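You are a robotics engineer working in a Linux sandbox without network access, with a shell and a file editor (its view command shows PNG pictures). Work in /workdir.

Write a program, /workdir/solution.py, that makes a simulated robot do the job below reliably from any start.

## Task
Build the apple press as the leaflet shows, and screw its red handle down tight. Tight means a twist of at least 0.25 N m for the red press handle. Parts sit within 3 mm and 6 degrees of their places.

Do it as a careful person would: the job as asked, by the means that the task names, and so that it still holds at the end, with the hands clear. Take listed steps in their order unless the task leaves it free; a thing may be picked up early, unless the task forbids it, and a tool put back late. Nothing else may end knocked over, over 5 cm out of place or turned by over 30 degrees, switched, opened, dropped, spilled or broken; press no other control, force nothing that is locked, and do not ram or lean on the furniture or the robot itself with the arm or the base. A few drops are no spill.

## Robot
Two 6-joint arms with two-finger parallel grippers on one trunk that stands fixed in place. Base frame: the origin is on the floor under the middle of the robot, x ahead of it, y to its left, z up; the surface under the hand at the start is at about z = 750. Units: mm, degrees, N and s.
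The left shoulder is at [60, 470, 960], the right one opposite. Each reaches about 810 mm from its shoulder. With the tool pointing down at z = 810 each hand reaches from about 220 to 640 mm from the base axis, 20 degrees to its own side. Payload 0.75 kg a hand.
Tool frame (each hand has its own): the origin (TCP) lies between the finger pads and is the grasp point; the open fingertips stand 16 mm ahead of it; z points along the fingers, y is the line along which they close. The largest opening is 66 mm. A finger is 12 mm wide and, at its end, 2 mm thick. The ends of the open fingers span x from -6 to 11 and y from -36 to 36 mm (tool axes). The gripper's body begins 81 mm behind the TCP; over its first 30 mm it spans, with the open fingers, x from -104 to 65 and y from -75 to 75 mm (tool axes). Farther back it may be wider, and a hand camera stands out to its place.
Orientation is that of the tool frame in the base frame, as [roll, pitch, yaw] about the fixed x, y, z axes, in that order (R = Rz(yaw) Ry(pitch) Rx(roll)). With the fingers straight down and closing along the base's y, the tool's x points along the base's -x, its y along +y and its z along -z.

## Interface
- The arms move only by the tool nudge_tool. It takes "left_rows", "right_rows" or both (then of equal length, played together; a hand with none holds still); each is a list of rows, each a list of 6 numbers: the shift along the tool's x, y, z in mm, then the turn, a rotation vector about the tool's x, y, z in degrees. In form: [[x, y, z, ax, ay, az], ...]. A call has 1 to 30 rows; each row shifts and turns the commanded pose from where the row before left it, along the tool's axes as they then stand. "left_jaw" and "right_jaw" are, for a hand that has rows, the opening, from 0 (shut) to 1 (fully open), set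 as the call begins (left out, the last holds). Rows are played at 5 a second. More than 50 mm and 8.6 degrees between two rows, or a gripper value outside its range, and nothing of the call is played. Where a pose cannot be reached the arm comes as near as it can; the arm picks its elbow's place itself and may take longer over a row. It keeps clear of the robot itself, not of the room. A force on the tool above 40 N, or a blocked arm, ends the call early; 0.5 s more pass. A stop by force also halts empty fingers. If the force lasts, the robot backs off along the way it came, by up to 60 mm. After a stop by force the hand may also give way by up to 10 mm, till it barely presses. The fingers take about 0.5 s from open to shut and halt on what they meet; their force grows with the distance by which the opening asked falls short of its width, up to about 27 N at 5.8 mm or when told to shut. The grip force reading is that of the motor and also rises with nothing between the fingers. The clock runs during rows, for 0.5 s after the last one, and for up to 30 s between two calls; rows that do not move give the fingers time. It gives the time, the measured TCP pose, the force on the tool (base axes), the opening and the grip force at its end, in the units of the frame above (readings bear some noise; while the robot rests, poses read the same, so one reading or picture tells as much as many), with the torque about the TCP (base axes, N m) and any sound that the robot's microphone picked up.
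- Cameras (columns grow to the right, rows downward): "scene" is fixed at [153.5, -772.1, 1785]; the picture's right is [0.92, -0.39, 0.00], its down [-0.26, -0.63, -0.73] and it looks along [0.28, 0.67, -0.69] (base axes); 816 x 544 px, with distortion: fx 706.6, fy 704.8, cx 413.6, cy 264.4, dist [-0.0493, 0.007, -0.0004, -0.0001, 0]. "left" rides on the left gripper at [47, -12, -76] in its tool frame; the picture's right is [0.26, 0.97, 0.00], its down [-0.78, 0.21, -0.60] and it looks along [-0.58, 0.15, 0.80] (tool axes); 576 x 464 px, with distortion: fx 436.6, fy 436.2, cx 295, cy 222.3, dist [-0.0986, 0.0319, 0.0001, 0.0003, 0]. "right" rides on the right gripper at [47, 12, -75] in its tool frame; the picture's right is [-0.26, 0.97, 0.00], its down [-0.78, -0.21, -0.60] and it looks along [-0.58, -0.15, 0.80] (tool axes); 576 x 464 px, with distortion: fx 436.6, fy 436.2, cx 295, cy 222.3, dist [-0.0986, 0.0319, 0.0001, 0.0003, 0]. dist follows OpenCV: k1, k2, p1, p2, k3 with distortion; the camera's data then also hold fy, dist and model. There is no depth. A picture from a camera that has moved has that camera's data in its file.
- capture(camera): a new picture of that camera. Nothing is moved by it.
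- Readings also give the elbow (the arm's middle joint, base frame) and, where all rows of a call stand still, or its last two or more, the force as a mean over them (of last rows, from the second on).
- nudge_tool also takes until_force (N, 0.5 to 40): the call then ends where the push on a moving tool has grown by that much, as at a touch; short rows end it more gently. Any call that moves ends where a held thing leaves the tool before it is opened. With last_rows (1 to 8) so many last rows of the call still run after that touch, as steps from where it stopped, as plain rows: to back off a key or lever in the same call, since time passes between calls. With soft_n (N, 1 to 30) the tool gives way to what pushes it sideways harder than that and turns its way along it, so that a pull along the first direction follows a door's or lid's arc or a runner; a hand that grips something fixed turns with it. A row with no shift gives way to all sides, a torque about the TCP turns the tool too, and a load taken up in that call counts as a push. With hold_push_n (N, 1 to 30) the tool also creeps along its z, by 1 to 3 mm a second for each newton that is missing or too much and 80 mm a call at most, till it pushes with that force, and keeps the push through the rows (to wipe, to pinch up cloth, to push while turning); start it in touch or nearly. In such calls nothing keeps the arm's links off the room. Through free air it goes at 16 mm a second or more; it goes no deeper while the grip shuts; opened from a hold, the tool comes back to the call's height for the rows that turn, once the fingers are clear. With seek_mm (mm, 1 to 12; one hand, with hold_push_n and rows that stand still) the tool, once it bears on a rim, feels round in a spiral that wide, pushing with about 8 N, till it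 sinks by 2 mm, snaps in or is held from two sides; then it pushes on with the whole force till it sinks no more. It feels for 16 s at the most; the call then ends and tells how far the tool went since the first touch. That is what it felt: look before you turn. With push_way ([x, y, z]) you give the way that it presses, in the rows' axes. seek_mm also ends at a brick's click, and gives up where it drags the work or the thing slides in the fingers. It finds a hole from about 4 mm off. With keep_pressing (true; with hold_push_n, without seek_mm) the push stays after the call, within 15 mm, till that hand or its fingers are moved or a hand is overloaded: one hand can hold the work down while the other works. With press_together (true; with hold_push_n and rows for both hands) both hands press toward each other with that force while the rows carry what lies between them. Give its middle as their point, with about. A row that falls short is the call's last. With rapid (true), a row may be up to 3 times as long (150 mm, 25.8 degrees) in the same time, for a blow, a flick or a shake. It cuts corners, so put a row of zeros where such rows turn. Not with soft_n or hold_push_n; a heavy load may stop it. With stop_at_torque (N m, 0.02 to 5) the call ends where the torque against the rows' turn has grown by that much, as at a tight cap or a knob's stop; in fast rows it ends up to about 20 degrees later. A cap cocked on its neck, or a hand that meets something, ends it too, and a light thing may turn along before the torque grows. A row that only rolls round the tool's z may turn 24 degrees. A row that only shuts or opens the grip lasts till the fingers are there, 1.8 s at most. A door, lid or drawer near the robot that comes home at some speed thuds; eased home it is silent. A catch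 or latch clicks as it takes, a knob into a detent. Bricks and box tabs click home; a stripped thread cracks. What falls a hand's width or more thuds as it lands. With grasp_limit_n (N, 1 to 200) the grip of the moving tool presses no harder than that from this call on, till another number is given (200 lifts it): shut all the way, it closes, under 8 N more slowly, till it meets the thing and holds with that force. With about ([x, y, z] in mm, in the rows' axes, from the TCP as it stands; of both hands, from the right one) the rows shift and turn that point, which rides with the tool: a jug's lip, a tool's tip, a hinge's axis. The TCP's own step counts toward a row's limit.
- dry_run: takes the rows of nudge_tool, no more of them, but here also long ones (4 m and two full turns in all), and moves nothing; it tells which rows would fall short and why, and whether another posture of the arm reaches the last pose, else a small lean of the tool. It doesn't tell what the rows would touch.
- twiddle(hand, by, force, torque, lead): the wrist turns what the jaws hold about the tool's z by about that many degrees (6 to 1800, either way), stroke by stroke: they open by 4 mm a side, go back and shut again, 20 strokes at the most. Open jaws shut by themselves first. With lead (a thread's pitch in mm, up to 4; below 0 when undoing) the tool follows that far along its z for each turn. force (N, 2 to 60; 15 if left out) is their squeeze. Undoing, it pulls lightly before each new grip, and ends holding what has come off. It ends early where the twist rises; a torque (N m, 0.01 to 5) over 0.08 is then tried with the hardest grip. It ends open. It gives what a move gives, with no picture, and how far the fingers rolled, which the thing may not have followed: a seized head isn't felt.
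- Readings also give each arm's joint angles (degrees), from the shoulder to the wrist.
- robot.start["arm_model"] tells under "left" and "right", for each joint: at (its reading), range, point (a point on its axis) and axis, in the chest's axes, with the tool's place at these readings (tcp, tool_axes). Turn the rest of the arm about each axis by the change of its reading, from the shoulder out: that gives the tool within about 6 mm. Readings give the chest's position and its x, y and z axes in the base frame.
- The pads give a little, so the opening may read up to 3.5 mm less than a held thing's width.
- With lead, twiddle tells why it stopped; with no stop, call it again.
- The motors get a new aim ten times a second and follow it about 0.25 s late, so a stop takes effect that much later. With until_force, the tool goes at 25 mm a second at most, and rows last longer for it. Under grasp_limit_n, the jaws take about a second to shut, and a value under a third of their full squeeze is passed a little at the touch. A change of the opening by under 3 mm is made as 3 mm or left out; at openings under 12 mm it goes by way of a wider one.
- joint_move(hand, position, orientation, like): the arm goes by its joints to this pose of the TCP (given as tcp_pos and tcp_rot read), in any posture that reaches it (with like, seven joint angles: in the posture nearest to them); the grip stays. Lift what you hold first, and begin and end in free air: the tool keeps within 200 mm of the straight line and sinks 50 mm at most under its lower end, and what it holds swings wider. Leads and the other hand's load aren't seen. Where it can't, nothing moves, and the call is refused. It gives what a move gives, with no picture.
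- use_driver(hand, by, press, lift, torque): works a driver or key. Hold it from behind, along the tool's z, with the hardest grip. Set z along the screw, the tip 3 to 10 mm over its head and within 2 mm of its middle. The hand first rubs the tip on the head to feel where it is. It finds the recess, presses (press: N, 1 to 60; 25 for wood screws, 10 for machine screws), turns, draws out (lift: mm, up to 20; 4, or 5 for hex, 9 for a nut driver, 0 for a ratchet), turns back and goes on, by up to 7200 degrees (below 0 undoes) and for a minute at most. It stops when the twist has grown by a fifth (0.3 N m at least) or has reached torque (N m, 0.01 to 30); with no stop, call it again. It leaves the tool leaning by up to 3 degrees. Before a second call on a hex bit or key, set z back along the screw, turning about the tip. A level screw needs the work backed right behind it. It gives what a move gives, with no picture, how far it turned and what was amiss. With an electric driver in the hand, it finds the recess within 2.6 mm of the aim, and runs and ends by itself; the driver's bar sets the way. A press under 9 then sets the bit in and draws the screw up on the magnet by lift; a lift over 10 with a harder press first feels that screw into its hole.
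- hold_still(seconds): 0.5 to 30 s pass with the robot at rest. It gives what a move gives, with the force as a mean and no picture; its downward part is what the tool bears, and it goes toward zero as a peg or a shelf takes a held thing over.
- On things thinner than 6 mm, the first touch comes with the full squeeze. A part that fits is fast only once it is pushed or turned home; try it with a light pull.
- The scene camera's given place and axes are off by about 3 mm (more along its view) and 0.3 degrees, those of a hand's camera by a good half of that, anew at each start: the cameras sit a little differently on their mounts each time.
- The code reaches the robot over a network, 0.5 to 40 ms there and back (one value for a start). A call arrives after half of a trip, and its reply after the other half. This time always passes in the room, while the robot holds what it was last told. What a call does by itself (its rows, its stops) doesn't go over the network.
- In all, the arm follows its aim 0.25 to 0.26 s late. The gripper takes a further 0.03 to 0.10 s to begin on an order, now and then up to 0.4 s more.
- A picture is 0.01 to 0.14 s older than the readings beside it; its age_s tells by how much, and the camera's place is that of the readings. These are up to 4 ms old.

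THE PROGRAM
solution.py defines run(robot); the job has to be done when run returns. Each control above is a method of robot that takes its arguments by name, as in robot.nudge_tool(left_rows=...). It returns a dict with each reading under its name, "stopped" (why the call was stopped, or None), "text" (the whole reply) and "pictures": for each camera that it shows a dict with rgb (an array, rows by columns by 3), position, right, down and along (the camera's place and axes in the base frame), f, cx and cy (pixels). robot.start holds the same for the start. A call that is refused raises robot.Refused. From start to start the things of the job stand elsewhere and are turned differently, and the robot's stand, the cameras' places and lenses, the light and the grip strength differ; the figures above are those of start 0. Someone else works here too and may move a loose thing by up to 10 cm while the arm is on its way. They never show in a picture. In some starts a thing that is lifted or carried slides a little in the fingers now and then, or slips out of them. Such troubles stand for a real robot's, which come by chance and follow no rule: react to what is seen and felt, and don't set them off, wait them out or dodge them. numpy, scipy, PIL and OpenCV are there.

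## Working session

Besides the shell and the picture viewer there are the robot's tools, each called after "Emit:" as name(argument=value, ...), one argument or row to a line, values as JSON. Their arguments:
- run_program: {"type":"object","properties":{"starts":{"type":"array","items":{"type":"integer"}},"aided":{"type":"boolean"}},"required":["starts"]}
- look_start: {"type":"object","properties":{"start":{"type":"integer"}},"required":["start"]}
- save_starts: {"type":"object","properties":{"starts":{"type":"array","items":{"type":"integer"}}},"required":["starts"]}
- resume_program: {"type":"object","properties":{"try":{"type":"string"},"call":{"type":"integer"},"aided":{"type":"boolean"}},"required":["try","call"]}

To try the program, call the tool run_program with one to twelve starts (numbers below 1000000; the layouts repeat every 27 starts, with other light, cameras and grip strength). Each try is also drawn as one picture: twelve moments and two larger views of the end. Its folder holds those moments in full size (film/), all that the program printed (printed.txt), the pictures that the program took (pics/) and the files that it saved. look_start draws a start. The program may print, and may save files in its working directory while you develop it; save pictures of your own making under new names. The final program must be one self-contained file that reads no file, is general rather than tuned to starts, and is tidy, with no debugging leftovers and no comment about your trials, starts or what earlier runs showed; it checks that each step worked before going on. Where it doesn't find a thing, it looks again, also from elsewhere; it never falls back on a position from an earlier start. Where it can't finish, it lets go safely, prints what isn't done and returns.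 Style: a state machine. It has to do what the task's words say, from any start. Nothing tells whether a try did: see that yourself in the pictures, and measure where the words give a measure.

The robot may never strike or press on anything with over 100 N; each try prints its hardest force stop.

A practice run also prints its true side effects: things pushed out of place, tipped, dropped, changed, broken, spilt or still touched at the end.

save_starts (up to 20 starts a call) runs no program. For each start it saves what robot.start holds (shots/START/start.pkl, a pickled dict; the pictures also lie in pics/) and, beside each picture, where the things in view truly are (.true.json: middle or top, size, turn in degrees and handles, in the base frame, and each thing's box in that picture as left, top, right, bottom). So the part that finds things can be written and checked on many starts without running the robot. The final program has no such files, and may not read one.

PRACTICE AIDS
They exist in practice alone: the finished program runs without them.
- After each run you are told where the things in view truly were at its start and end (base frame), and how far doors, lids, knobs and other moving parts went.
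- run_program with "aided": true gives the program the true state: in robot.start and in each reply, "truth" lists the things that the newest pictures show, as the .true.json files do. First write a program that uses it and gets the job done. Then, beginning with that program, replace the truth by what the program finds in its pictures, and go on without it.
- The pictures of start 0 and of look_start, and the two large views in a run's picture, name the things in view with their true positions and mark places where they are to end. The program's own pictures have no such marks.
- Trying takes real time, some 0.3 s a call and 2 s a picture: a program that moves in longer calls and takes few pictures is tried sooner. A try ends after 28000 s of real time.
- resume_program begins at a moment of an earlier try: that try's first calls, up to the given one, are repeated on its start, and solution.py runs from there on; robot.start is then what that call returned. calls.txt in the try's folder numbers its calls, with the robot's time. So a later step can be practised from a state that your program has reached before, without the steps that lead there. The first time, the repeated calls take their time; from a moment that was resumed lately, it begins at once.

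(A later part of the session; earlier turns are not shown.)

```bash
cd /workdir && ls && wc -l src/*.py && cat src/a_geom.py src/b_parts.py
```

```text
bak
build.py
bundle.py
cal.pkl
dev.py
devtail.py
devv.py
ed.py
ex1.py
ex2.py
ex3.py
ex4.py
exb.py
hk1.py
hk2.py
hk3.py
kin.py
lg.sh
lowers.py
mock.py
mont.py
off.py
p1.py
p2.py
p3.py
p4.py
p5.py
pics
plot.py
runs
shots
show.py
solution.py
src
standT.pkl
start0
t1.py
t10.py
t11.py
t12.py
t13.py
t14.py
t15.py
t16.py
t17.py
t18.py
t19.py
t2.py
t20.py
t21.py
t22.py
t23.py
t24.py
t25.py
t26.py
t27.py
t28.py
t29.py
t3.py
t4.py
t5.py
t6.py
t7.py
t7b.py
t8.py
t9.py
v
   220 src/a_geom.py
   159 src/b_parts.py
   226 src/c_vision.py
   113 src/d_kinematics.py
    79 src/e_belief.py
   230 src/f_arm.py
   353 src/g_bench.py
   147 src/h_find.py
   173 src/i_plan.py
   443 src/j_job.py
     5 src/z_run.py
  2148 total
"""Builds the apple press: pan, slotted floor, twelve staves, hoop, piston, washer, handle."""
import itertools
from collections import namedtuple

import cv2
import numpy as np
from numpy.linalg import inv, norm
from scipy.sparse import csr_matrix
from scipy.sparse.csgraph import dijkstra
from scipy.spatial import ConvexHull, cKDTree
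from scipy.spatial.transform import Rotation

# ---------------------------------------------------------------- poses (4 x 4, mm and degrees)

UP = np.array([0.0, 0.0, 1.0])
RAD = np.pi / 180


def pose(p=(0, 0, 0), R=None):
    T = np.eye(4)
    T[:3, 3] = p
    if R is not None:
        T[:3, :3] = R
    return T


def shift(x=0.0, y=0.0, z=0.0):
    return pose((x, y, z))


def turn(axis, degrees):
    c, s = np.cos(degrees * RAD), np.sin(degrees * RAD)
    i, j = {'x': (1, 2), 'y': (2, 0), 'z': (0, 1)}[axis]
    T = np.tile(np.eye(4), np.shape(degrees) + (1, 1))
    T[..., i, i] = T[..., j, j] = c
    T[..., i, j], T[..., j, i] = -s, s
    return T


def apply(T, points):
    if T.ndim == 2:
        return np.asarray(points) @ T[:3, :3].T + T[:3, 3]
    return points @ np.swapaxes(T[..., :3, :3], -1, -2) + T[..., None, :3, 3]


def unit(v):
    return v / np.maximum(norm(v, axis=-1, keepdims=True), 1e-9)


def skew(v):
    return np.array([[0, -v[2], v[1]], [v[2], 0, -v[0]], [-v[1], v[0], 0]])


def small(d):
    """The pose of a twist: three shifts in mm and a rotation vector in degrees."""
    return pose(d[:3], cv2.Rodrigues(np.array(d[3:], float) * RAD)[0])


def twist(T):
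    return np.r_[T[:3, 3], Rotation.from_matrix(T[:3, :3]).as_rotvec(degrees=True)]


def adjoint(T):
    """Carries a small twist from the frame T into T's parent frame."""
    A = np.zeros((6, 6))
    A[:3, :3] = A[3:, 3:] = T[:3, :3]
    A[:3, 3:] = skew(T[:3, 3]) @ T[:3, :3] * RAD
    return A


def blend(A, B, s):
    return A @ small(s * twist(inv(A) @ B))


def wrap(degrees, period=360.0):
    return (degrees + period / 2) % period - period / 2


def yaw_of(T):
    return np.arctan2(T[1, 0] - T[0, 1], T[0, 0] + T[1, 1]) / RAD


def tilt_of(T):
    return np.arccos(np.clip(T[2, 2], -1, 1)) / RAD


def spread_out(points, n):
    """n of the points, each as far as can be from those before it."""
    gaps, chosen = norm(points - points.mean(axis=0), axis=1) + 1e3, []
    for _ in range(n):
        chosen.append(points[gaps.argmax()])
        gaps = np.minimum(gaps, norm(points - chosen[-1], axis=1))
    return np.array(chosen)


# ---------------------------------------------------------------- shapes

def circle(r, z, n=24):
    a = np.arange(n) * 2 * np.pi / n
    return np.c_[r * np.cos(a), r * np.sin(a), np.full(n, float(z))]


def rectangle(w, h, z, corner=0.0):
    if not corner:
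        return np.array([[w, h, 0], [-w, h, 0], [-w, -h, 0], [w, -h, 0]]) / 2 + [0, 0, z]
    arc = circle(corner, 0, 16)
    middles = rectangle(w - 2 * corner, h - 2 * corner, z)
    return np.vstack([m + arc[np.arange(4 * k, 4 * k + 5) % 16] for k, m in enumerate(middles)])


def box(x0, x1, y0, y1, z0, z1):
    return np.array(list(itertools.product((x0, x1), (y0, y1), (z0, z1))), float)


class Shape:
    """A body as convex solids (they hide and obstruct) and the edges that a camera sees."""

    def __init__(self, step=4.0):
        self.step = step
        self.planes, self.first, self.limbs, self.blobs, self.solids = np.zeros((0, 4)), [], [], [], []
        self.points, self.tangents, self.corners = (np.zeros((0, 3)) for _ in range(3))

    def solid(self, *corners):
        corners = np.vstack(corners)
        hull = ConvexHull(corners)
        self.first.append(len(self.planes))
        self.planes = np.vstack([self.planes, np.unique(hull.equations.round(4), axis=0)])
        self.solids.append(corners[hull.vertices])
        self.corners = np.vstack(self.solids)
        self.middle = (self.corners.min(axis=0) + self.corners.max(axis=0)) / 2
        self.radius = norm(self.corners - self.middle, axis=1).max()
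        return self

    def edge(self, points, tangents):
        self.points = np.vstack([self.points, points])
        self.tangents = np.vstack([self.tangents, unit(np.broadcast_to(tangents, points.shape))])
        return self

    def line(self, a, b):
        a, b = np.asarray(a, float), np.asarray(b, float)
        n = max(1, round(norm(b - a) / self.step))
        return self.edge(a + (np.arange(n)[:, None] + 0.5) / n * (b - a), b - a)

    def loop(self, corners):
        for a, b in zip(corners, np.roll(corners, -1, axis=0)):
            self.line(a, b)
        return self

    def rim(self, r, z):
        points = circle(r, z, max(16, round(2 * np.pi * r / self.step)))
        return self.edge(points, np.cross(UP, points))

    def sides(self, low, high):
        for a, b in zip(low, high):
            self.line(a, b)
        return self

    def rod(self, r0, z0, r1, z1, T=np.eye(4)):
        """A round side whose ends are no edges."""
        self.limbs.append((r0, z0, r1, z1, T))
        return self.solid(apply(T, circle(r0, z0)), apply(T, circle(r1, z1)))

    def blob(self, *corners):
        """A rounded solid, of which only the silhouette shows."""
        self.blobs.append(self.solid(*corners).solids[-1])
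        return self

    def drum(self, r, z0, z1, top=None):
        top = r if top is None else top
        return self.rim(r, z0).rim(top, z1).rod(r, z0, top, z1)

    def ring(self, r, bore, z0, z1):
        self.rim(r, z0).rim(r, z1).rim(bore, z0).rim(bore, z1).limbs.append((r, z0, r, z1, np.eye(4)))
        rings = [circle(r, z0), circle(r, z1), circle(bore * 1.009, z0), circle(bore * 1.009, z1)]
        for k in range(24):
            self.solid(*[ring[[k - 1, k]] for ring in rings])
        return self

    def outline(self, eye):
        """Points and tangents of all edges, with the limbs of round sides as seen from eye."""
        points, tangents = [self.points], [self.tangents]
        for r0, z0, r1, z1, T in self.limbs:
            x, y, z = (eye - T[:3, 3]) @ T[:3, :3]
            r = r0 + (r1 - r0) * (z - z0) / (z1 - z0)
            if abs(r) >= np.hypot(x, y):
                continue
            n = max(1, round((z1 - z0) / self.step))
            for a in np.arctan2(y, x) + np.array([1, -1]) * np.arccos(r / np.hypot(x, y)):
                low, high = apply(T, [[r0 * np.cos(a), r0 * np.sin(a), z0], [r1 * np.cos(a), r1 * np.sin(a), z1]])
                points.append(low + (np.arange(n)[:, None] + 0.5) / n * (high - low))
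                tangents.append(np.tile(unit(high - low), (n, 1)))
        for corners in self.blobs:
            ahead = corners.mean(axis=0) - eye
            flat = (corners - eye) * (ahead @ ahead / np.maximum((corners - eye) @ ahead, 1))[:, None]
            ring = ConvexHull(flat @ np.linalg.svd(ahead[None])[2][1:].T).vertices
            ring = np.r_[ring, ring[0]]
            ways = np.diff(flat[ring], axis=0)
            ends = np.r_[0, np.cumsum(norm(ways, axis=1))]
            at = np.arange(0, min(ends[-1], 600), self.step)
            points.append(np.array([np.interp(at, ends, axis) for axis in corners[ring].T]).T)
            tangents.append(unit(ways[np.searchsorted(ends, at, 'right') - 1]))
        return np.vstack(points), np.vstack(tangents)

    def distance(self, points):
        heights = points @ self.planes[:, :3].T + self.planes[:, 3]
        return np.maximum.reduceat(heights, self.first, axis=1).min(axis=1)

    def hides(self, eye, points, grow):
        """Which points lie behind the solids, each grown by grow mm, as seen from eye."""
        way = points - eye
        nearest = np.clip(way @ (self.middle - eye) / (way ** 2).sum(axis=1), 0, 1)
        hidden = norm(eye + nearest[:, None] * way - self.middle, axis=1) < self.radius + 2 * abs(grow)
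        if hidden.any():
            rate = way[hidden] @ self.planes[:, :3].T
            rate[np.abs(rate) < 1e-9] = 1e-9
            at = (grow - self.planes[:, :3] @ eye - self.planes[:, 3]) / rate
            enter = np.maximum.reduceat(np.where(rate < 0, at, 0.0), self.first, axis=1)
            leave = np.minimum.reduceat(np.where(rate > 0, at, 1.0), self.first, axis=1)
            hidden[hidden] = (np.maximum(enter, 0) < np.minimum(leave, 1)).any(axis=1)
        return hidden


# ---------------------------------------------------------------- the kit (z = 0 under each part)

TABLE, MAT = 750.0, 12.0
SPINDLE, COLLAR = 170.6, 62.3
SLOTS = [turn('z', 30 * k) @ shift(52.0) for k in range(12)]
HOLES = [shift(55 * i - 27.5, 45 * j - 112.5) for j in range(6) for i in range(2)]
RACK, BAR = 18.0, 23.2
SEATS = {'pan': 30.0, 'floor': 34.0, 'stave': 34.0, 'hoop': 107.5, 'piston': 64.0, 'washer': 146.0,
         'handle': 166.0}
SCREWED, PITCH = 156.0, 1.75


def mat_shape():
    low, high = rectangle(340, 846, -MAT), rectangle(340, 846, 0)
    return Shape(12).solid(low, high).loop(high)


def stand_shape():
    foot, top = rectangle(162, 162, 0.8, 25.2), rectangle(155.7, 155.7, 11.2, 22.7)
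    low, high = rectangle(18.2, 18.2, 30), rectangle(18.2, 18.2, 57.3)
    shape = Shape().solid(foot, top).loop(foot).loop(top).drum(66.3, 11.2, 30, 58.3)
    shape.solid(low, high, rectangle(11, 11, COLLAR)).loop(low).loop(high).sides(low, high)
    return shape.rod(5.8, COLLAR, 5.8, SPINDLE - 2.2).rod(5.8, SPINDLE - 2.2, 3.85, SPINDLE).rim(3.85, SPINDLE)


def rack_shape():
    top = rectangle(84.2, 269.2, RACK, 12.2)
    shape = Shape().solid(rectangle(84.2, 269.2, 0, 12.2), top).loop(top)
    for hole in HOLES:
        shape.loop(apply(hole, rectangle(11.5, 23.6, RACK)))
    return shape


def stave_shape(shape=None, T=np.eye(4)):
    foot, low, high, top = (apply(T, rectangle(*r)) for r in ((4.6, 16.6, 0), (8, 20, 2.2), (8, 20, 87.8), (4.6, 16.6, 90)))
    return (shape or Shape(3)).solid(foot, low, high, top).loop(foot).loop(low).loop(high).loop(top).sides(low, high)


def full_rack_shape():
    shape = rack_shape()
    for hole in HOLES:
        stave_shape(shape, hole)
    return shape


def pan_shape():
    shape = Shape().ring(80, 76.3, 3.6, 20).solid(circle(80, 0), circle(80, 3.6)).loop(rectangle(18.6, 18.6, 3.6))
    lower = np.abs(np.hypot(*shape.points[:, :2].T) - 80) < 0.1
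    shape.points[lower & (shape.points[:, 2] < 4), 2] = 0
    for y in (-11.2, -9.7, 9.7, 11.2):
        shape.line((80, y, 19), (107.5, y, 19))
    return shape.solid(box(79, 107.5, -11.2, 11.2, 4, 19))


def floor_shape():
    shape = Shape(3).drum(65.7, 0, 16).drum(17.4, 16, 30).loop(rectangle(18.6, 18.6, 30))
    for slot in SLOTS:
        shape.loop(apply(slot, rectangle(10.65, 22.7, 16)))
    return shape


def handle_shape():
    dome = [circle(14.45 * np.cos(a * RAD), 28.2 + 3.5 * np.sin(a * RAD)) for a in (-30, 0, 30, 55, 75)]
    ends = [rectangle(w, w, way * x, w / 2 - 2) for way in (1, -1) for w, x in ((12, 46), (9.7, 48.8), (4.8, 50))]
    bar = apply(shift(z=BAR) @ turn('y', 90), np.vstack(ends))
    return Shape(2.5).rim(14.4, 0).rod(14.4, 0, 14.4, 28.2).blob(*dome).blob(bar)


# A way to hold a part: the tool's pose in the part's frame, the width between the fingers,
# how good it is, and how high over its place the part has to be let go.
Hold = namedtuple('Hold', 'T width merit drop')


def grips(width, lowest, leans, across=0.0, merit=0.0, drop=0.0):
    """Holds from above. The fingers close along the part's x axis, turned by across, and reach down to lowest."""
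    found = []
    for lean, roll in itertools.product(leans, (0, 180)):
        T = turn('z', across + 90) @ turn('y', 180 + lean) @ turn('z', roll) @ shift(-2.5, 0, -8)
        tips = apply(T, [[-6, 0, 16], [11, 0, 16]])
        found.append(Hold(shift(z=lowest - tips[:, 2].min()) @ T, width, merit - 0.03 * abs(lean), drop))
    return found


def wall_grips(r, bore, top, lowest, leans):
    """Holds on a round wall; the inner finger spans a chord of it."""
    found = []
    flanks = np.linspace([[-5, 0, 16], [10, 0, 16]], [[-9, 0, -48], [24, 0, -48]], 64).reshape(-1, 3)
    for hold in grips(r - bore, lowest, leans):
        inside = apply(hold.T, flanks)
        ends = np.percentile(inside[inside[:, 2] < top, 1], (0, 100))
        chord = np.sqrt(bore ** 2 - (np.ptp(ends) / 2) ** 2)
        found.append(hold._replace(T=shift((r + chord) / 2, -ends.mean()) @ hold.T, width=round(r - chord)))
    return found


def lying_grips(width, depth, across):
    """Holds on a stave that lies on its side; the finger tips stop just short of the side on which it lies."""
    found = []
    for z, lean, roll in itertools.product((78, 64, 45), (42, 50, 58, 74, 90), (0, 180)):
        T = turn('y', 180 + lean) @ turn('z', roll)
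        tips = apply(T, [[-6, 0, 16], [11, 0, 16]])
        T = turn('z', across + 90) @ shift(1.2 - depth / 2 - tips[:, 0].min(), 0, z - tips[:, 2].mean()) @ T
        found.append(Hold(T, width, 0.0, 0.0))
    return found


def bar_grips():
    """Holds on one end of the handle's bar, from all round it."""
    return [Hold(shift(33, 0, BAR) @ turn('x', side) @ turn('y', 180 + lean) @ turn('z', roll) @ shift(-2.5, 0, -10),
                 12, -0.03 * abs(lean), 0.0)
            for side, lean, roll in itertools.product(range(0, 360, 45), (0, 25, -25), (0, 180))]


class Kind:
    """A kind of part: its shape, its colour at some points inside it, and how it can be held.

    spare holds are for a part that lies awkwardly; toppled are the turns in which it can lie without standing.
    """

    def __init__(self, shape, colour, core, period, kg=0.0, holds=(), sides=15, spare=(), toppled=()):
        self.shape, self.colour, self.core = shape, colour, np.array(core, float)
        self.period, self.kg, self.holds, self.sides = period, kg, holds, sides
        self.spare, self.toppled = list(spare), [shift(z=-apply(T, shape.corners)[:, 2].min()) @ T for T in toppled]
        eyes = np.array([[900.0, 0, 50], [0, 900, 50], [0, 1, 900]])
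        self.skin = spread_out(np.vstack([shape.corners] + [shape.outline(eye)[0] for eye in eyes]), 110)


# Colours are ranges of log(red / green) and log(green / blue).
MAT_HUE = np.array([-0.155, -0.12])
GREY, BLUE, GREEN = (-0.1, 0.09, -0.09, 0.1), (-0.7, -0.08, -0.6, -0.06), (-1.2, -0.1, 0.05, 1.0)
WOOD, BRASS, RED = (0.09, 0.6, 0.12, 0.9), (0.0, 0.55, 0.42, 3.0), (0.5, 3.0, -0.4, 0.45)
LEANS = (0, 12, 22, 32, 42, 52, -12, -22, -32, -42, -52)
ROUND = 0

KINDS = {
    'mat': Kind(mat_shape(), BLUE, [(x, y, 0) for x in (-155, 0, 155) for y in np.linspace(-408, 408, 9)], 180),
    'stand': Kind(stand_shape(), GREEN, np.vstack([circle(40, 27, 8), rectangle(120, 120, 9)]), 90),
    'rack': Kind(rack_shape(), BLUE, [], 180),
    'full rack': Kind(full_rack_shape(), WOOD, [apply(T, (0, 0, z)) for T in HOLES for z in (45, 75)], 180),
    'pan': Kind(pan_shape(), GREY, np.vstack([circle(30, 4, 6), circle(60, 4, 10)]), 360, 0.15,
                wall_grips(80, 76.3, 20, 6, LEANS + (62, -62))),
    'floor': Kind(floor_shape(), GREY, np.vstack([circle(30, 16, 6), circle(60, 12, 10)]), 90, 0.15,
                  grips(34.8, 17.5, (46, 52, 58, -46, -52, -58))),
    'stave': Kind(stave_shape(), WOOD, [(0, y, z) for y in (-5, 5) for z in range(5, 90, 10)], 180, 0.01,
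                  grips(8, 68, LEANS) + grips(20, 77.5, LEANS, across=90, merit=-2.5, drop=10), 180,
                  lying_grips(20, 8, 90) + lying_grips(8, 20, 0) + lying_grips(8, 12, 0),
                  [turn('y', 90), turn('y', 90) @ turn('z', 90)]),
    'hoop': Kind(Shape().ring(61.8, 43.2, 0, 19.3), GREY, circle(52.5, 19, 16), ROUND, 0.15,
                 wall_grips(61.8, 43.2, 19.3, 3, LEANS + (62, -62))),
    'piston': Kind(Shape(3).drum(42, 0, 9).drum(12.85, 9, 82).rim(6.35, 82), GREEN,
                   np.vstack([circle(30, 8, 8), [(0, 0, z) for z in (30, 50, 70)]]), ROUND, 0.1,
                   grips(25.7, 60, LEANS + (62, -62)), 15, grips(25.7, 52, (62, 72, 90, 110)), [turn('y', 111.8)]),
    'washer': Kind(Shape(2).drum(16, 0, 10).rim(7.4, 10), BRASS, circle(11.5, 8, 8), ROUND, 0.04,
                   grips(32, 1.5, LEANS, drop=13), toppled=[turn('y', 90)]),
    'handle': Kind(handle_shape(), RED, [(x, 0, 23) for x in (-42, -30, -18, 0, 18, 30, 42)] + [(0, 0, 10)], 180, 0.04,
                   grips(28.8, 6, LEANS, across=90), 180, bar_grips(), [turn('y', 90) @ turn('z', 90), turn('y', 175)]),
}
```

```bash
cd /workdir && cat src/c_vision.py src/d_kinematics.py
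```

```text
# ---------------------------------------------------------------- fitting shapes to pictures

class Picture:
    """A camera picture, its edges, and its projection (points in the camera's frame)."""
    BINS = 12

    def __init__(self, data):
        self.rgb = np.ascontiguousarray(data['rgb'])
        self.height, self.width = self.rgb.shape[:2]
        self.focal = np.array([data['f'], data.get('fy', data['f'])])
        self.centre = np.array([data['cx'], data['cy']])
        self.dist = np.array(data.get('dist', np.zeros(5)), float)
        axes = np.array([data['right'], data['down'], data['along']], float).T
        self.told = pose(data['position'], Rotation.from_matrix(axes).as_matrix())
        self.smooth = cv2.GaussianBlur(self.rgb.astype(np.float32), (0, 0), 0.9)
        self.gx = cv2.Sobel(self.smooth, cv2.CV_32F, 1, 0, scale=1 / 8)
        self.gy = cv2.Sobel(self.smooth, cv2.CV_32F, 0, 1, scale=1 / 8)
        xx, yy, xy = (self.gx ** 2).mean(2), (self.gy ** 2).mean(2), (self.gx * self.gy).mean(2)
        strength = np.sqrt((xx + yy + np.hypot(xx - yy, 2 * xy)) / 2)
        angle = np.arctan2(2 * xy, xx - yy) / 2
        self.cast = np.zeros(2)
        self.faint = max(0.7, 2.3 * float(np.median(strength)))
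        nx, ny = 64 * strength * np.cos(angle), 64 * strength * np.sin(angle)
        edges = cv2.Canny(nx.astype(np.int16), ny.astype(np.int16), 64 * self.faint,
                          64 * 1.7 * self.faint, L2gradient=True) > 0
        self.gaps = np.empty((self.BINS, self.height, self.width), np.uint8)
        for b in range(self.BINS):
            alike = edges & (np.abs(wrap(angle / RAD - b * 180 / self.BINS, 180)) < 17)
            gap = cv2.distanceTransform((~alike).astype(np.uint8), cv2.DIST_L2, 5)
            self.gaps[b] = np.minimum(gap * 4, 255)

    def project(self, points):
        x, y = (points[..., :2] / np.maximum(points[..., 2:], 1.0)).T
        k1, k2, p1, p2, k3 = self.dist
        r2 = np.minimum(x * x + y * y, 1.5)
        gain = 1 + r2 * (k1 + r2 * (k2 + r2 * k3))
        u = x * gain + 2 * p1 * x * y + p2 * (r2 + 2 * x * x)
        v = y * gain + 2 * p2 * x * y + p1 * (r2 + 2 * y * y)
        return np.array([u, v]).T * self.focal + self.centre

    def rays(self, pixels):
        K = np.array([[self.focal[0], 0, self.centre[0]], [0, self.focal[1], self.centre[1]], [0, 0, 1]])
        flat = cv2.undistortPoints(np.array(pixels, float).reshape(-1, 1, 2), K, self.dist)[:, 0]
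        return np.c_[flat, np.ones(len(flat))]

    def inside(self, pixels, margin=3):
        return ((pixels >= margin) & (pixels < np.array([self.width, self.height]) - margin - 1)).all(-1)

    def hues(self):
        """log(red / green) and log(green / blue), less the camera's colour cast."""
        return -np.diff(np.log(self.smooth + 8), axis=2) - self.cast

    def paint(self, colour, known=(), blank=0.0):
        """A map of where the picture has this colour; the known bodies are blanked."""
        a, b = np.moveaxis(self.hues(), 2, 0)
        mask = ((a > colour[0]) & (a < colour[1]) & (b > colour[2]) & (b < colour[3])).astype(np.float32)
        for shape, T, _ in known:
            for corners in shape.solids:
                corners = apply(T, corners)
                if corners[:, 2].min() > 15:
                    cv2.fillConvexPoly(mask, cv2.convexHull(self.project(corners).round().astype(np.int32)), blank)
        return cv2.GaussianBlur(mask, (0, 0), 1.0)

    def share(self, paint, points):
        """For each row of points, the share of them that shows the paint."""
        pixels = self.project(points.reshape(-1, 3))
        seen = self.inside(pixels) & (points[..., 2].ravel() > 15)
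        u, v = np.where(seen, pixels.T + 0.5, 0).astype(int)
        return (paint[v, u] * seen).reshape(points.shape[:-1]).mean(axis=-1)

    @staticmethod
    def sample(image, pixels):
        pixels = pixels.astype(np.float32)
        return cv2.remap(image, pixels[..., 0], pixels[..., 1], cv2.INTER_LINEAR,
                         borderMode=cv2.BORDER_REPLICATE)


class Contour:
    """The visible edges of a shape at the pose T in a picture, and how they move with the pose."""

    def __init__(self, picture, shape, T, others=()):
        eye = inv(T)[:3, 3]
        points, tangents = shape.outline(eye)
        seen = apply(T, points)
        keep = (seen[:, 2] > 15) & picture.inside(picture.project(seen))
        for other, place, grow in [(shape, T, -0.25)] + list(others):
            if keep.any():
                back = inv(place)
                keep[keep] = ~other.hides(back[:3, 3], apply(back, seen[keep]), grow)
        self.picture, self.points, self.tangents = picture, points[keep], tangents[keep]
        self.place(T)
        long = self.length > 0.25 * picture.focal[0] / apply(T, self.points)[:, 2]
        self.points, self.tangents = self.points[long], self.tangents[long]
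        self.place(T)

    def __len__(self):
        return len(self.points)

    def place(self, T):
        project, seen = self.picture.project, apply(T, self.points)
        self.pixels = project(seen)
        along = project(seen + self.tangents @ T[:3, :3].T) - self.pixels
        self.length = norm(along, axis=1)
        self.normals = unit(along)[:, ::-1] * [1, -1]
        self.motion = np.empty((len(seen), 2, 6))
        for k, axis in enumerate(np.eye(3)):
            for column, step in ((k, axis), (k + 3, np.cross(axis, self.points) * RAD)):
                self.motion[:, :, column] = 20 * (project(seen + 0.05 * step @ T[:3, :3].T) - self.pixels)
        self.across = np.einsum('ni,nik->nk', self.normals, self.motion)

    def match(self, twists, scale):
        """For each twist of the pose, the share of the contour that lies on a like edge."""
        picture = self.picture
        some = slice(None, None, 1 + len(self) // 220)
        bins = np.round(np.arctan2(self.normals[some, 1], self.normals[some, 0]) / np.pi * picture.BINS)
        at = self.pixels[some, :, None] + self.motion[some] @ twists.T + 0.5
        u = np.clip(at[:, 0], 0, picture.width - 1).astype(int)
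        v = np.clip(at[:, 1], 0, picture.height - 1).astype(int)
        gaps = picture.gaps[bins.astype(int)[:, None] % picture.BINS, v, u]
        return np.exp(-0.5 * (np.arange(256) / 4 / scale) ** 2)[gaps].mean(axis=0)

    def offsets(self, scale):
        """The way to the likeliest edge along each normal (pixels), and its weight."""
        steps = np.arange(-np.ceil(2.5 * scale) - 1, np.ceil(2.5 * scale) + 1.1, 0.5)
        along = self.normals[:, None, ::-1] * [1, -1]
        at = self.pixels[:, None] + steps[:, None] * self.normals[:, None]
        slope = 0
        for aside in (-1.5, 0, 1.5):
            gx, gy = (Picture.sample(g, at + aside * along) for g in (self.picture.gx, self.picture.gy))
            slope = slope + (gx * self.normals[:, None, :1] + gy * self.normals[:, None, 1:]) / 3
        power = np.sqrt((slope ** 2).mean(axis=2))
        left, mid, right = power[:, :-2], power[:, 1:-1], power[:, 2:]
        peak = (mid >= left) & (mid > right)
        where = steps[1:-1] + 0.25 * (right - left) / np.maximum(2 * mid - left - right, 1e-6) * peak
        clear = mid ** 3 / (mid ** 3 + (1.1 * self.picture.faint) ** 3)
        weight = peak * clear * np.exp(-0.5 * (where / scale) ** 2)
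        best = (weight * mid ** 0.3).argmax(axis=1)
        rows = np.arange(len(self))
        return where[rows, best], weight[rows, best]


class Fit:
    """A shape's pose in a picture, refined from a guess under a normal prior about T0."""
    NOISE = 0.5

    def __init__(self, picture, shape, T0, prior, others, guess, scales=(2.5, 1.8, 1.2, 1.0, 1.0)):
        self.T, self.score, self.merit, self.count = guess, 0.0, -1.0, 0
        self.contour = contour = Contour(picture, shape, guess, others)
        if len(contour) < 8:
            return
        stiffness = inv(prior)
        for scale in scales:
            offset, weight = contour.offsets(scale)
            weighted = contour.across.T * weight / self.NOISE ** 2 / max(1.0, weight.sum() / 40)
            self.information, pull = weighted @ contour.across, weighted @ offset
            off = twist(inv(T0) @ self.T)
            step = np.linalg.solve(self.information + stiffness, pull - stiffness @ off)
            self.T = self.T @ small(step)
            contour.place(self.T)
        self.off = twist(inv(T0) @ self.T)
        self.surprise = self.off @ stiffness @ self.off
        self.weight = contour.offsets(1.0)[1]
        self.score, self.count = self.weight.mean(), len(contour)
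        self.merit = self.score - 0.004 * self.surprise


def search(picture, shape, T0, prior, others, rng):
    """The best fit within the prior: annealed sampling on the edge map, then refinement."""
    contour = Contour(picture, shape, T0, others)
    if len(contour) < 8:
        return Fit(picture, shape, T0, prior, others, T0)
    root, stiffness = np.linalg.cholesky(prior), inv(prior)
    metric = contour.across.T @ contour.across / len(contour)
    extents = np.sqrt(np.maximum(np.linalg.eigvalsh(root.T @ metric @ root), 0))
    scale = 1.5
    while np.prod(np.maximum(1, 2.2 * extents / scale)) > 2500:
        scale *= 1.25
    twists = 1.2 * rng.standard_normal((5000, 6)) @ root.T
    twists[0] = 0
    while True:
        merit = contour.match(twists, scale) - 0.004 * ((twists @ stiffness) * twists).sum(axis=1)
        ranked, best = twists[np.argsort(-merit)[:400]], []
        while len(ranked) and len(best) < 12:
            best.append(ranked[0])
            apart = ranked - ranked[0]
            ranked = ranked[((apart @ metric) * apart).sum(axis=1) > (0.8 * scale) ** 2]
        if scale < 1.2:
            break
        jitter = np.linalg.cholesky(inv(stiffness + metric / (0.45 * scale) ** 2))
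        twists = np.repeat(best, 130, axis=0)
        twists += rng.standard_normal(twists.shape) @ jitter.T * (np.arange(len(twists)) % 130 > 0)[:, None]
        scale /= 1.4
    fits = [Fit(picture, shape, T0, prior, others, T0 @ small(d)) for d in best[:4]]
    first = max(fits, key=lambda fit: fit.merit)
    return Fit(picture, shape, T0, prior, others, first.T, (1.5, 1.0, 1.0))


def scan(picture, view, kind, rests, area, paint, others, rng):
    """Looks for a part all over an area of the room (view: room to camera), lying as in rests.

    Gives (merit, pose in the room) of the best places, best first.
    """
    step = float(np.clip(kind.shape.radius / 12, 3, 8))
    grid = np.stack(np.meshgrid(np.arange(*area[:2], step), np.arange(*area[2:], step), [0.0]), -1).reshape(-1, 3)
    shares = np.array([picture.share(paint, apply(view, grid[:, None] + apply(rest, kind.core))) for rest in rests])
    around = np.stack(np.meshgrid(*[np.arange(-24, 24.1, 2.0)] * 2, [0.0]), -1).reshape(-1, 3)
    seeds = []
    while len(seeds) < 240 and shares.max() > 0.3:
        r, g = np.unravel_index(shares.argmax(), shares.shape)
        shares[r, np.abs(grid - grid[g]).max(axis=1) < 36] = 0
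        W = pose(grid[g]) @ rests[r]
        contour = Contour(picture, kind.shape, view @ W, others)
        if len(contour) >= 12:
            scale = max(1.5, 2 * picture.focal[0] / (view @ W)[2, 3])
            merits = (contour.match(np.c_[around @ W[:3, :3], 0 * around], scale)
                      + 0.5 * picture.share(paint, apply(view, around[:, None] + apply(W, kind.core))))
            seeds.append((merits.max(), pose(around[merits.argmax()]) @ W))
    found = []
    for _, W in sorted(seeds, key=lambda seed: -seed[0])[:6]:
        level = adjoint(pose(R=W[:3, :3].T))
        prior = level @ np.diag(np.square([4, 4, 1.5, 1, 1, 6])) @ level.T
        fit = search(picture, kind.shape, view @ W, prior, others, rng)
        found.append((fit.score + 0.5 * picture.share(paint, apply(fit.T, kind.core)), inv(view) @ fit.T))
    return sorted(found, key=lambda place: -place[0])


# ---------------------------------------------------------------- how the arms are built

SHOULDERS = {'left': np.array([60.0, 470.0, 960.0]), 'right': np.array([60.0, -470.0, 960.0])}
SIGNS = {'left': np.array([-1, 1, 1, -1, 1, -1]), 'right': np.ones(6)}
AXES = 'zyyzyz'
LINKS = [(0, 0, 0), (0, 0, 0), (60, 0, 300), (0, 0, 300), (0, 0, 0), (0, 0, 0)]
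HAND = 200.0
LOWEST = np.array([-110.0, -90, 24, -175, -105, -175])
HIGHEST = np.array([110.0, 70, 172, 175, 126, 175])
WIDEST = 66.0
MASSES = [(1, (20, 0, 200), 0.8), (2, (0, 0, 130), 0.35), (3, (0, 0, -50), 0.4),
          (4, (0, 0, 45), 0.12), (5, (-25, 0, -100), 0.6)]


def frames(side, q):
    """The frames of the six links at the joint angles q; the last is the tool's."""
    T, links = pose(SHOULDERS[side]), []
    for j, (axis, link) in enumerate(zip(AXES, LINKS)):
        T = T @ pose(link) @ turn(axis, q[..., j])
        links.append(T)
    links[-1] = T @ shift(z=HAND)
    return np.stack(links, axis=-3)


def tool_at(side, q):
    return frames(side, q)[..., 5, :, :]


def joints_for(side, T, flip):
    """The joint angles for tool poses T with the wrist bent down or, with flip, up; NaN if too far."""
    wrist = T[..., :3, 3] - HAND * T[..., :3, 2] - SHOULDERS[side]
    upper, fore, kink = np.hypot(60, 300), 300.0, np.arctan2(60, 300)
    bend = ((wrist ** 2).sum(axis=-1) - upper ** 2 - fore ** 2) / (2 * upper * fore)
    bend = np.arccos(np.where(np.abs(bend) < 1, bend, np.nan))
    lean = (np.arctan2(np.hypot(wrist[..., 0], wrist[..., 1]), wrist[..., 2])
            - np.arctan2(fore * np.sin(bend), upper + fore * np.cos(bend)))
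    waist = np.arctan2(wrist[..., 1], wrist[..., 0])
    M = turn('y', -(lean + bend) / RAD) @ turn('z', -waist / RAD) @ T
    s = np.where(flip, -1, 1)
    angles = (waist, lean - kink, bend + kink, np.arctan2(s * M[..., 1, 2], s * M[..., 0, 2]),
              s * np.arccos(np.clip(M[..., 2, 2], -1, 1)), np.arctan2(s * M[..., 2, 1], -s * M[..., 2, 0]))
    return np.stack(np.broadcast_arrays(*angles), axis=-1) / RAD


def joints_like(side, T, like):
    """The joint angles for T that go on from the posture like, even past a joint's stop."""
    return like + wrap(joints_for(side, T, like[..., 4] < 0) - like)


def slack(q):
    """Degrees left to the nearest joint stop or straight joint; below 0 where q is out of reach."""
    room, bend = np.minimum(q - LOWEST, HIGHEST - q).min(axis=-1), np.abs(q[..., 4])
    motor_inward = np.clip((-np.cos(q[..., 5] * RAD) * np.sign(q[..., 4]) - 0.7) / 0.18, 0, 1)
    return np.nan_to_num(np.minimum(room, np.minimum(bend - 6, 128 - 40 * motor_inward - bend)), nan=-90.0)


def jacobian(links):
    """The tool's twist in its own frame for one degree of each joint."""
    back = inv(links[5])
    return np.array([adjoint(back @ T)[:, 3 + 'xyz'.index(axis)] for T, axis in zip(links, AXES)]).T


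def gravity_torques(links, loads):
    """N m on each joint from loads (link, point, kg)."""
    torques = np.zeros(6)
    axes = np.array([T[:3, 'xyz'.index(axis)] for T, axis in zip(links, AXES)])
    for link, point, mass in loads:
        levers = (apply(links[link], point) - links[:, :3, 3]) / 1000
        torques[:link + 1] += (axes * np.cross(levers, -9.81 * mass * UP)).sum(axis=1)[:link + 1]
    return torques


def finger_section(x0, x1, thick, z, sign):
    return np.array([[x0, 0, z], [x1, 0, z], [x1, sign * thick, z], [x0, sign * thick, z]], float)


def finger_shape(sign):
    """One finger as a camera sees it, its inner face at y = 0."""
    tip, neck, root, foot = (finger_section(*s, sign) for s in
                             ((0, 10, 2, 15), (-9, 24, 28, -48), (-24, 35, 36, -58), (-28, 33, 36, -81)))
    shape = Shape(3).solid(tip, neck).solid(neck, root, foot)
    return shape.line(tip[0], tip[1]).line(tip[0], neck[0]).line(tip[2], neck[2])


def finger_skin(sign):
    """Points all over one finger and its pad."""
    sections = np.array([[-6, 11, 3, 16], [-6, 13, 8.5, 0], [-10, 24, 28, -48], [-24, 35, 36, -58]])
    skin = Shape()
    for z in (16, 11, 6, 0, -8, -16, -26, -37, -48, -58, -70):
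        corners = finger_section(*[np.interp(-z, -sections[:, 3], s) for s in sections.T[:3]], z, sign)
        skin.step = 10 - z / 8
        skin.edge(corners, UP).loop(corners)
    return skin.points


FINGERS = {sign: finger_shape(sign) for sign in (1, -1)}
FINGER_SKINS = {sign: finger_skin(sign) for sign in (1, -1)}
LINK_SHAPES = {
    1: Shape().solid(box(-40, 40, -45, 45, -130, 110)).solid(box(-25, 25, -25, 25, 110, 270))
    .solid(box(-25, 90, -45, 45, 260, 335)),
    2: Shape().solid(box(-30, 30, -40, 40, 0, 325)),
    5: Shape().solid(box(-36, 36, -76, 76, -112, -81)).solid(box(-32, 32, -36, 36, -240, -112))
    .solid(box(30, 66, -28, 28, -100, -64)).solid(box(-112, -30, -25, 25, -155, -88))}
BALLS = {
    1: [(20, 0, z, 60) for z in (150, 230, 300)],
    2: [(0, 0, z, 48) for z in range(0, 301, 50)],
    5: [(x, y, -98 - 6 * (abs(y) < 20), 24) for x in (-22, 0, 22) for y in (-60, -36, -12, 12, 36, 60)]
    + [(0, 0, z, 45) for z in (-135, -170)] + [(52, y, -82, 24) for y in (-12, 12)]
    + [(-88, 0, -116, 36), (-75, 0, -140, 32), (-48, 0, -130, 26)]}
MOUNTS = {'left': small([47.0, -12.4, -75.3, -31.16, -23.98, 72.39]),
          'right': small([47.3, 12.3, -74.9, -25.69, -33.39, 100.77])}
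```

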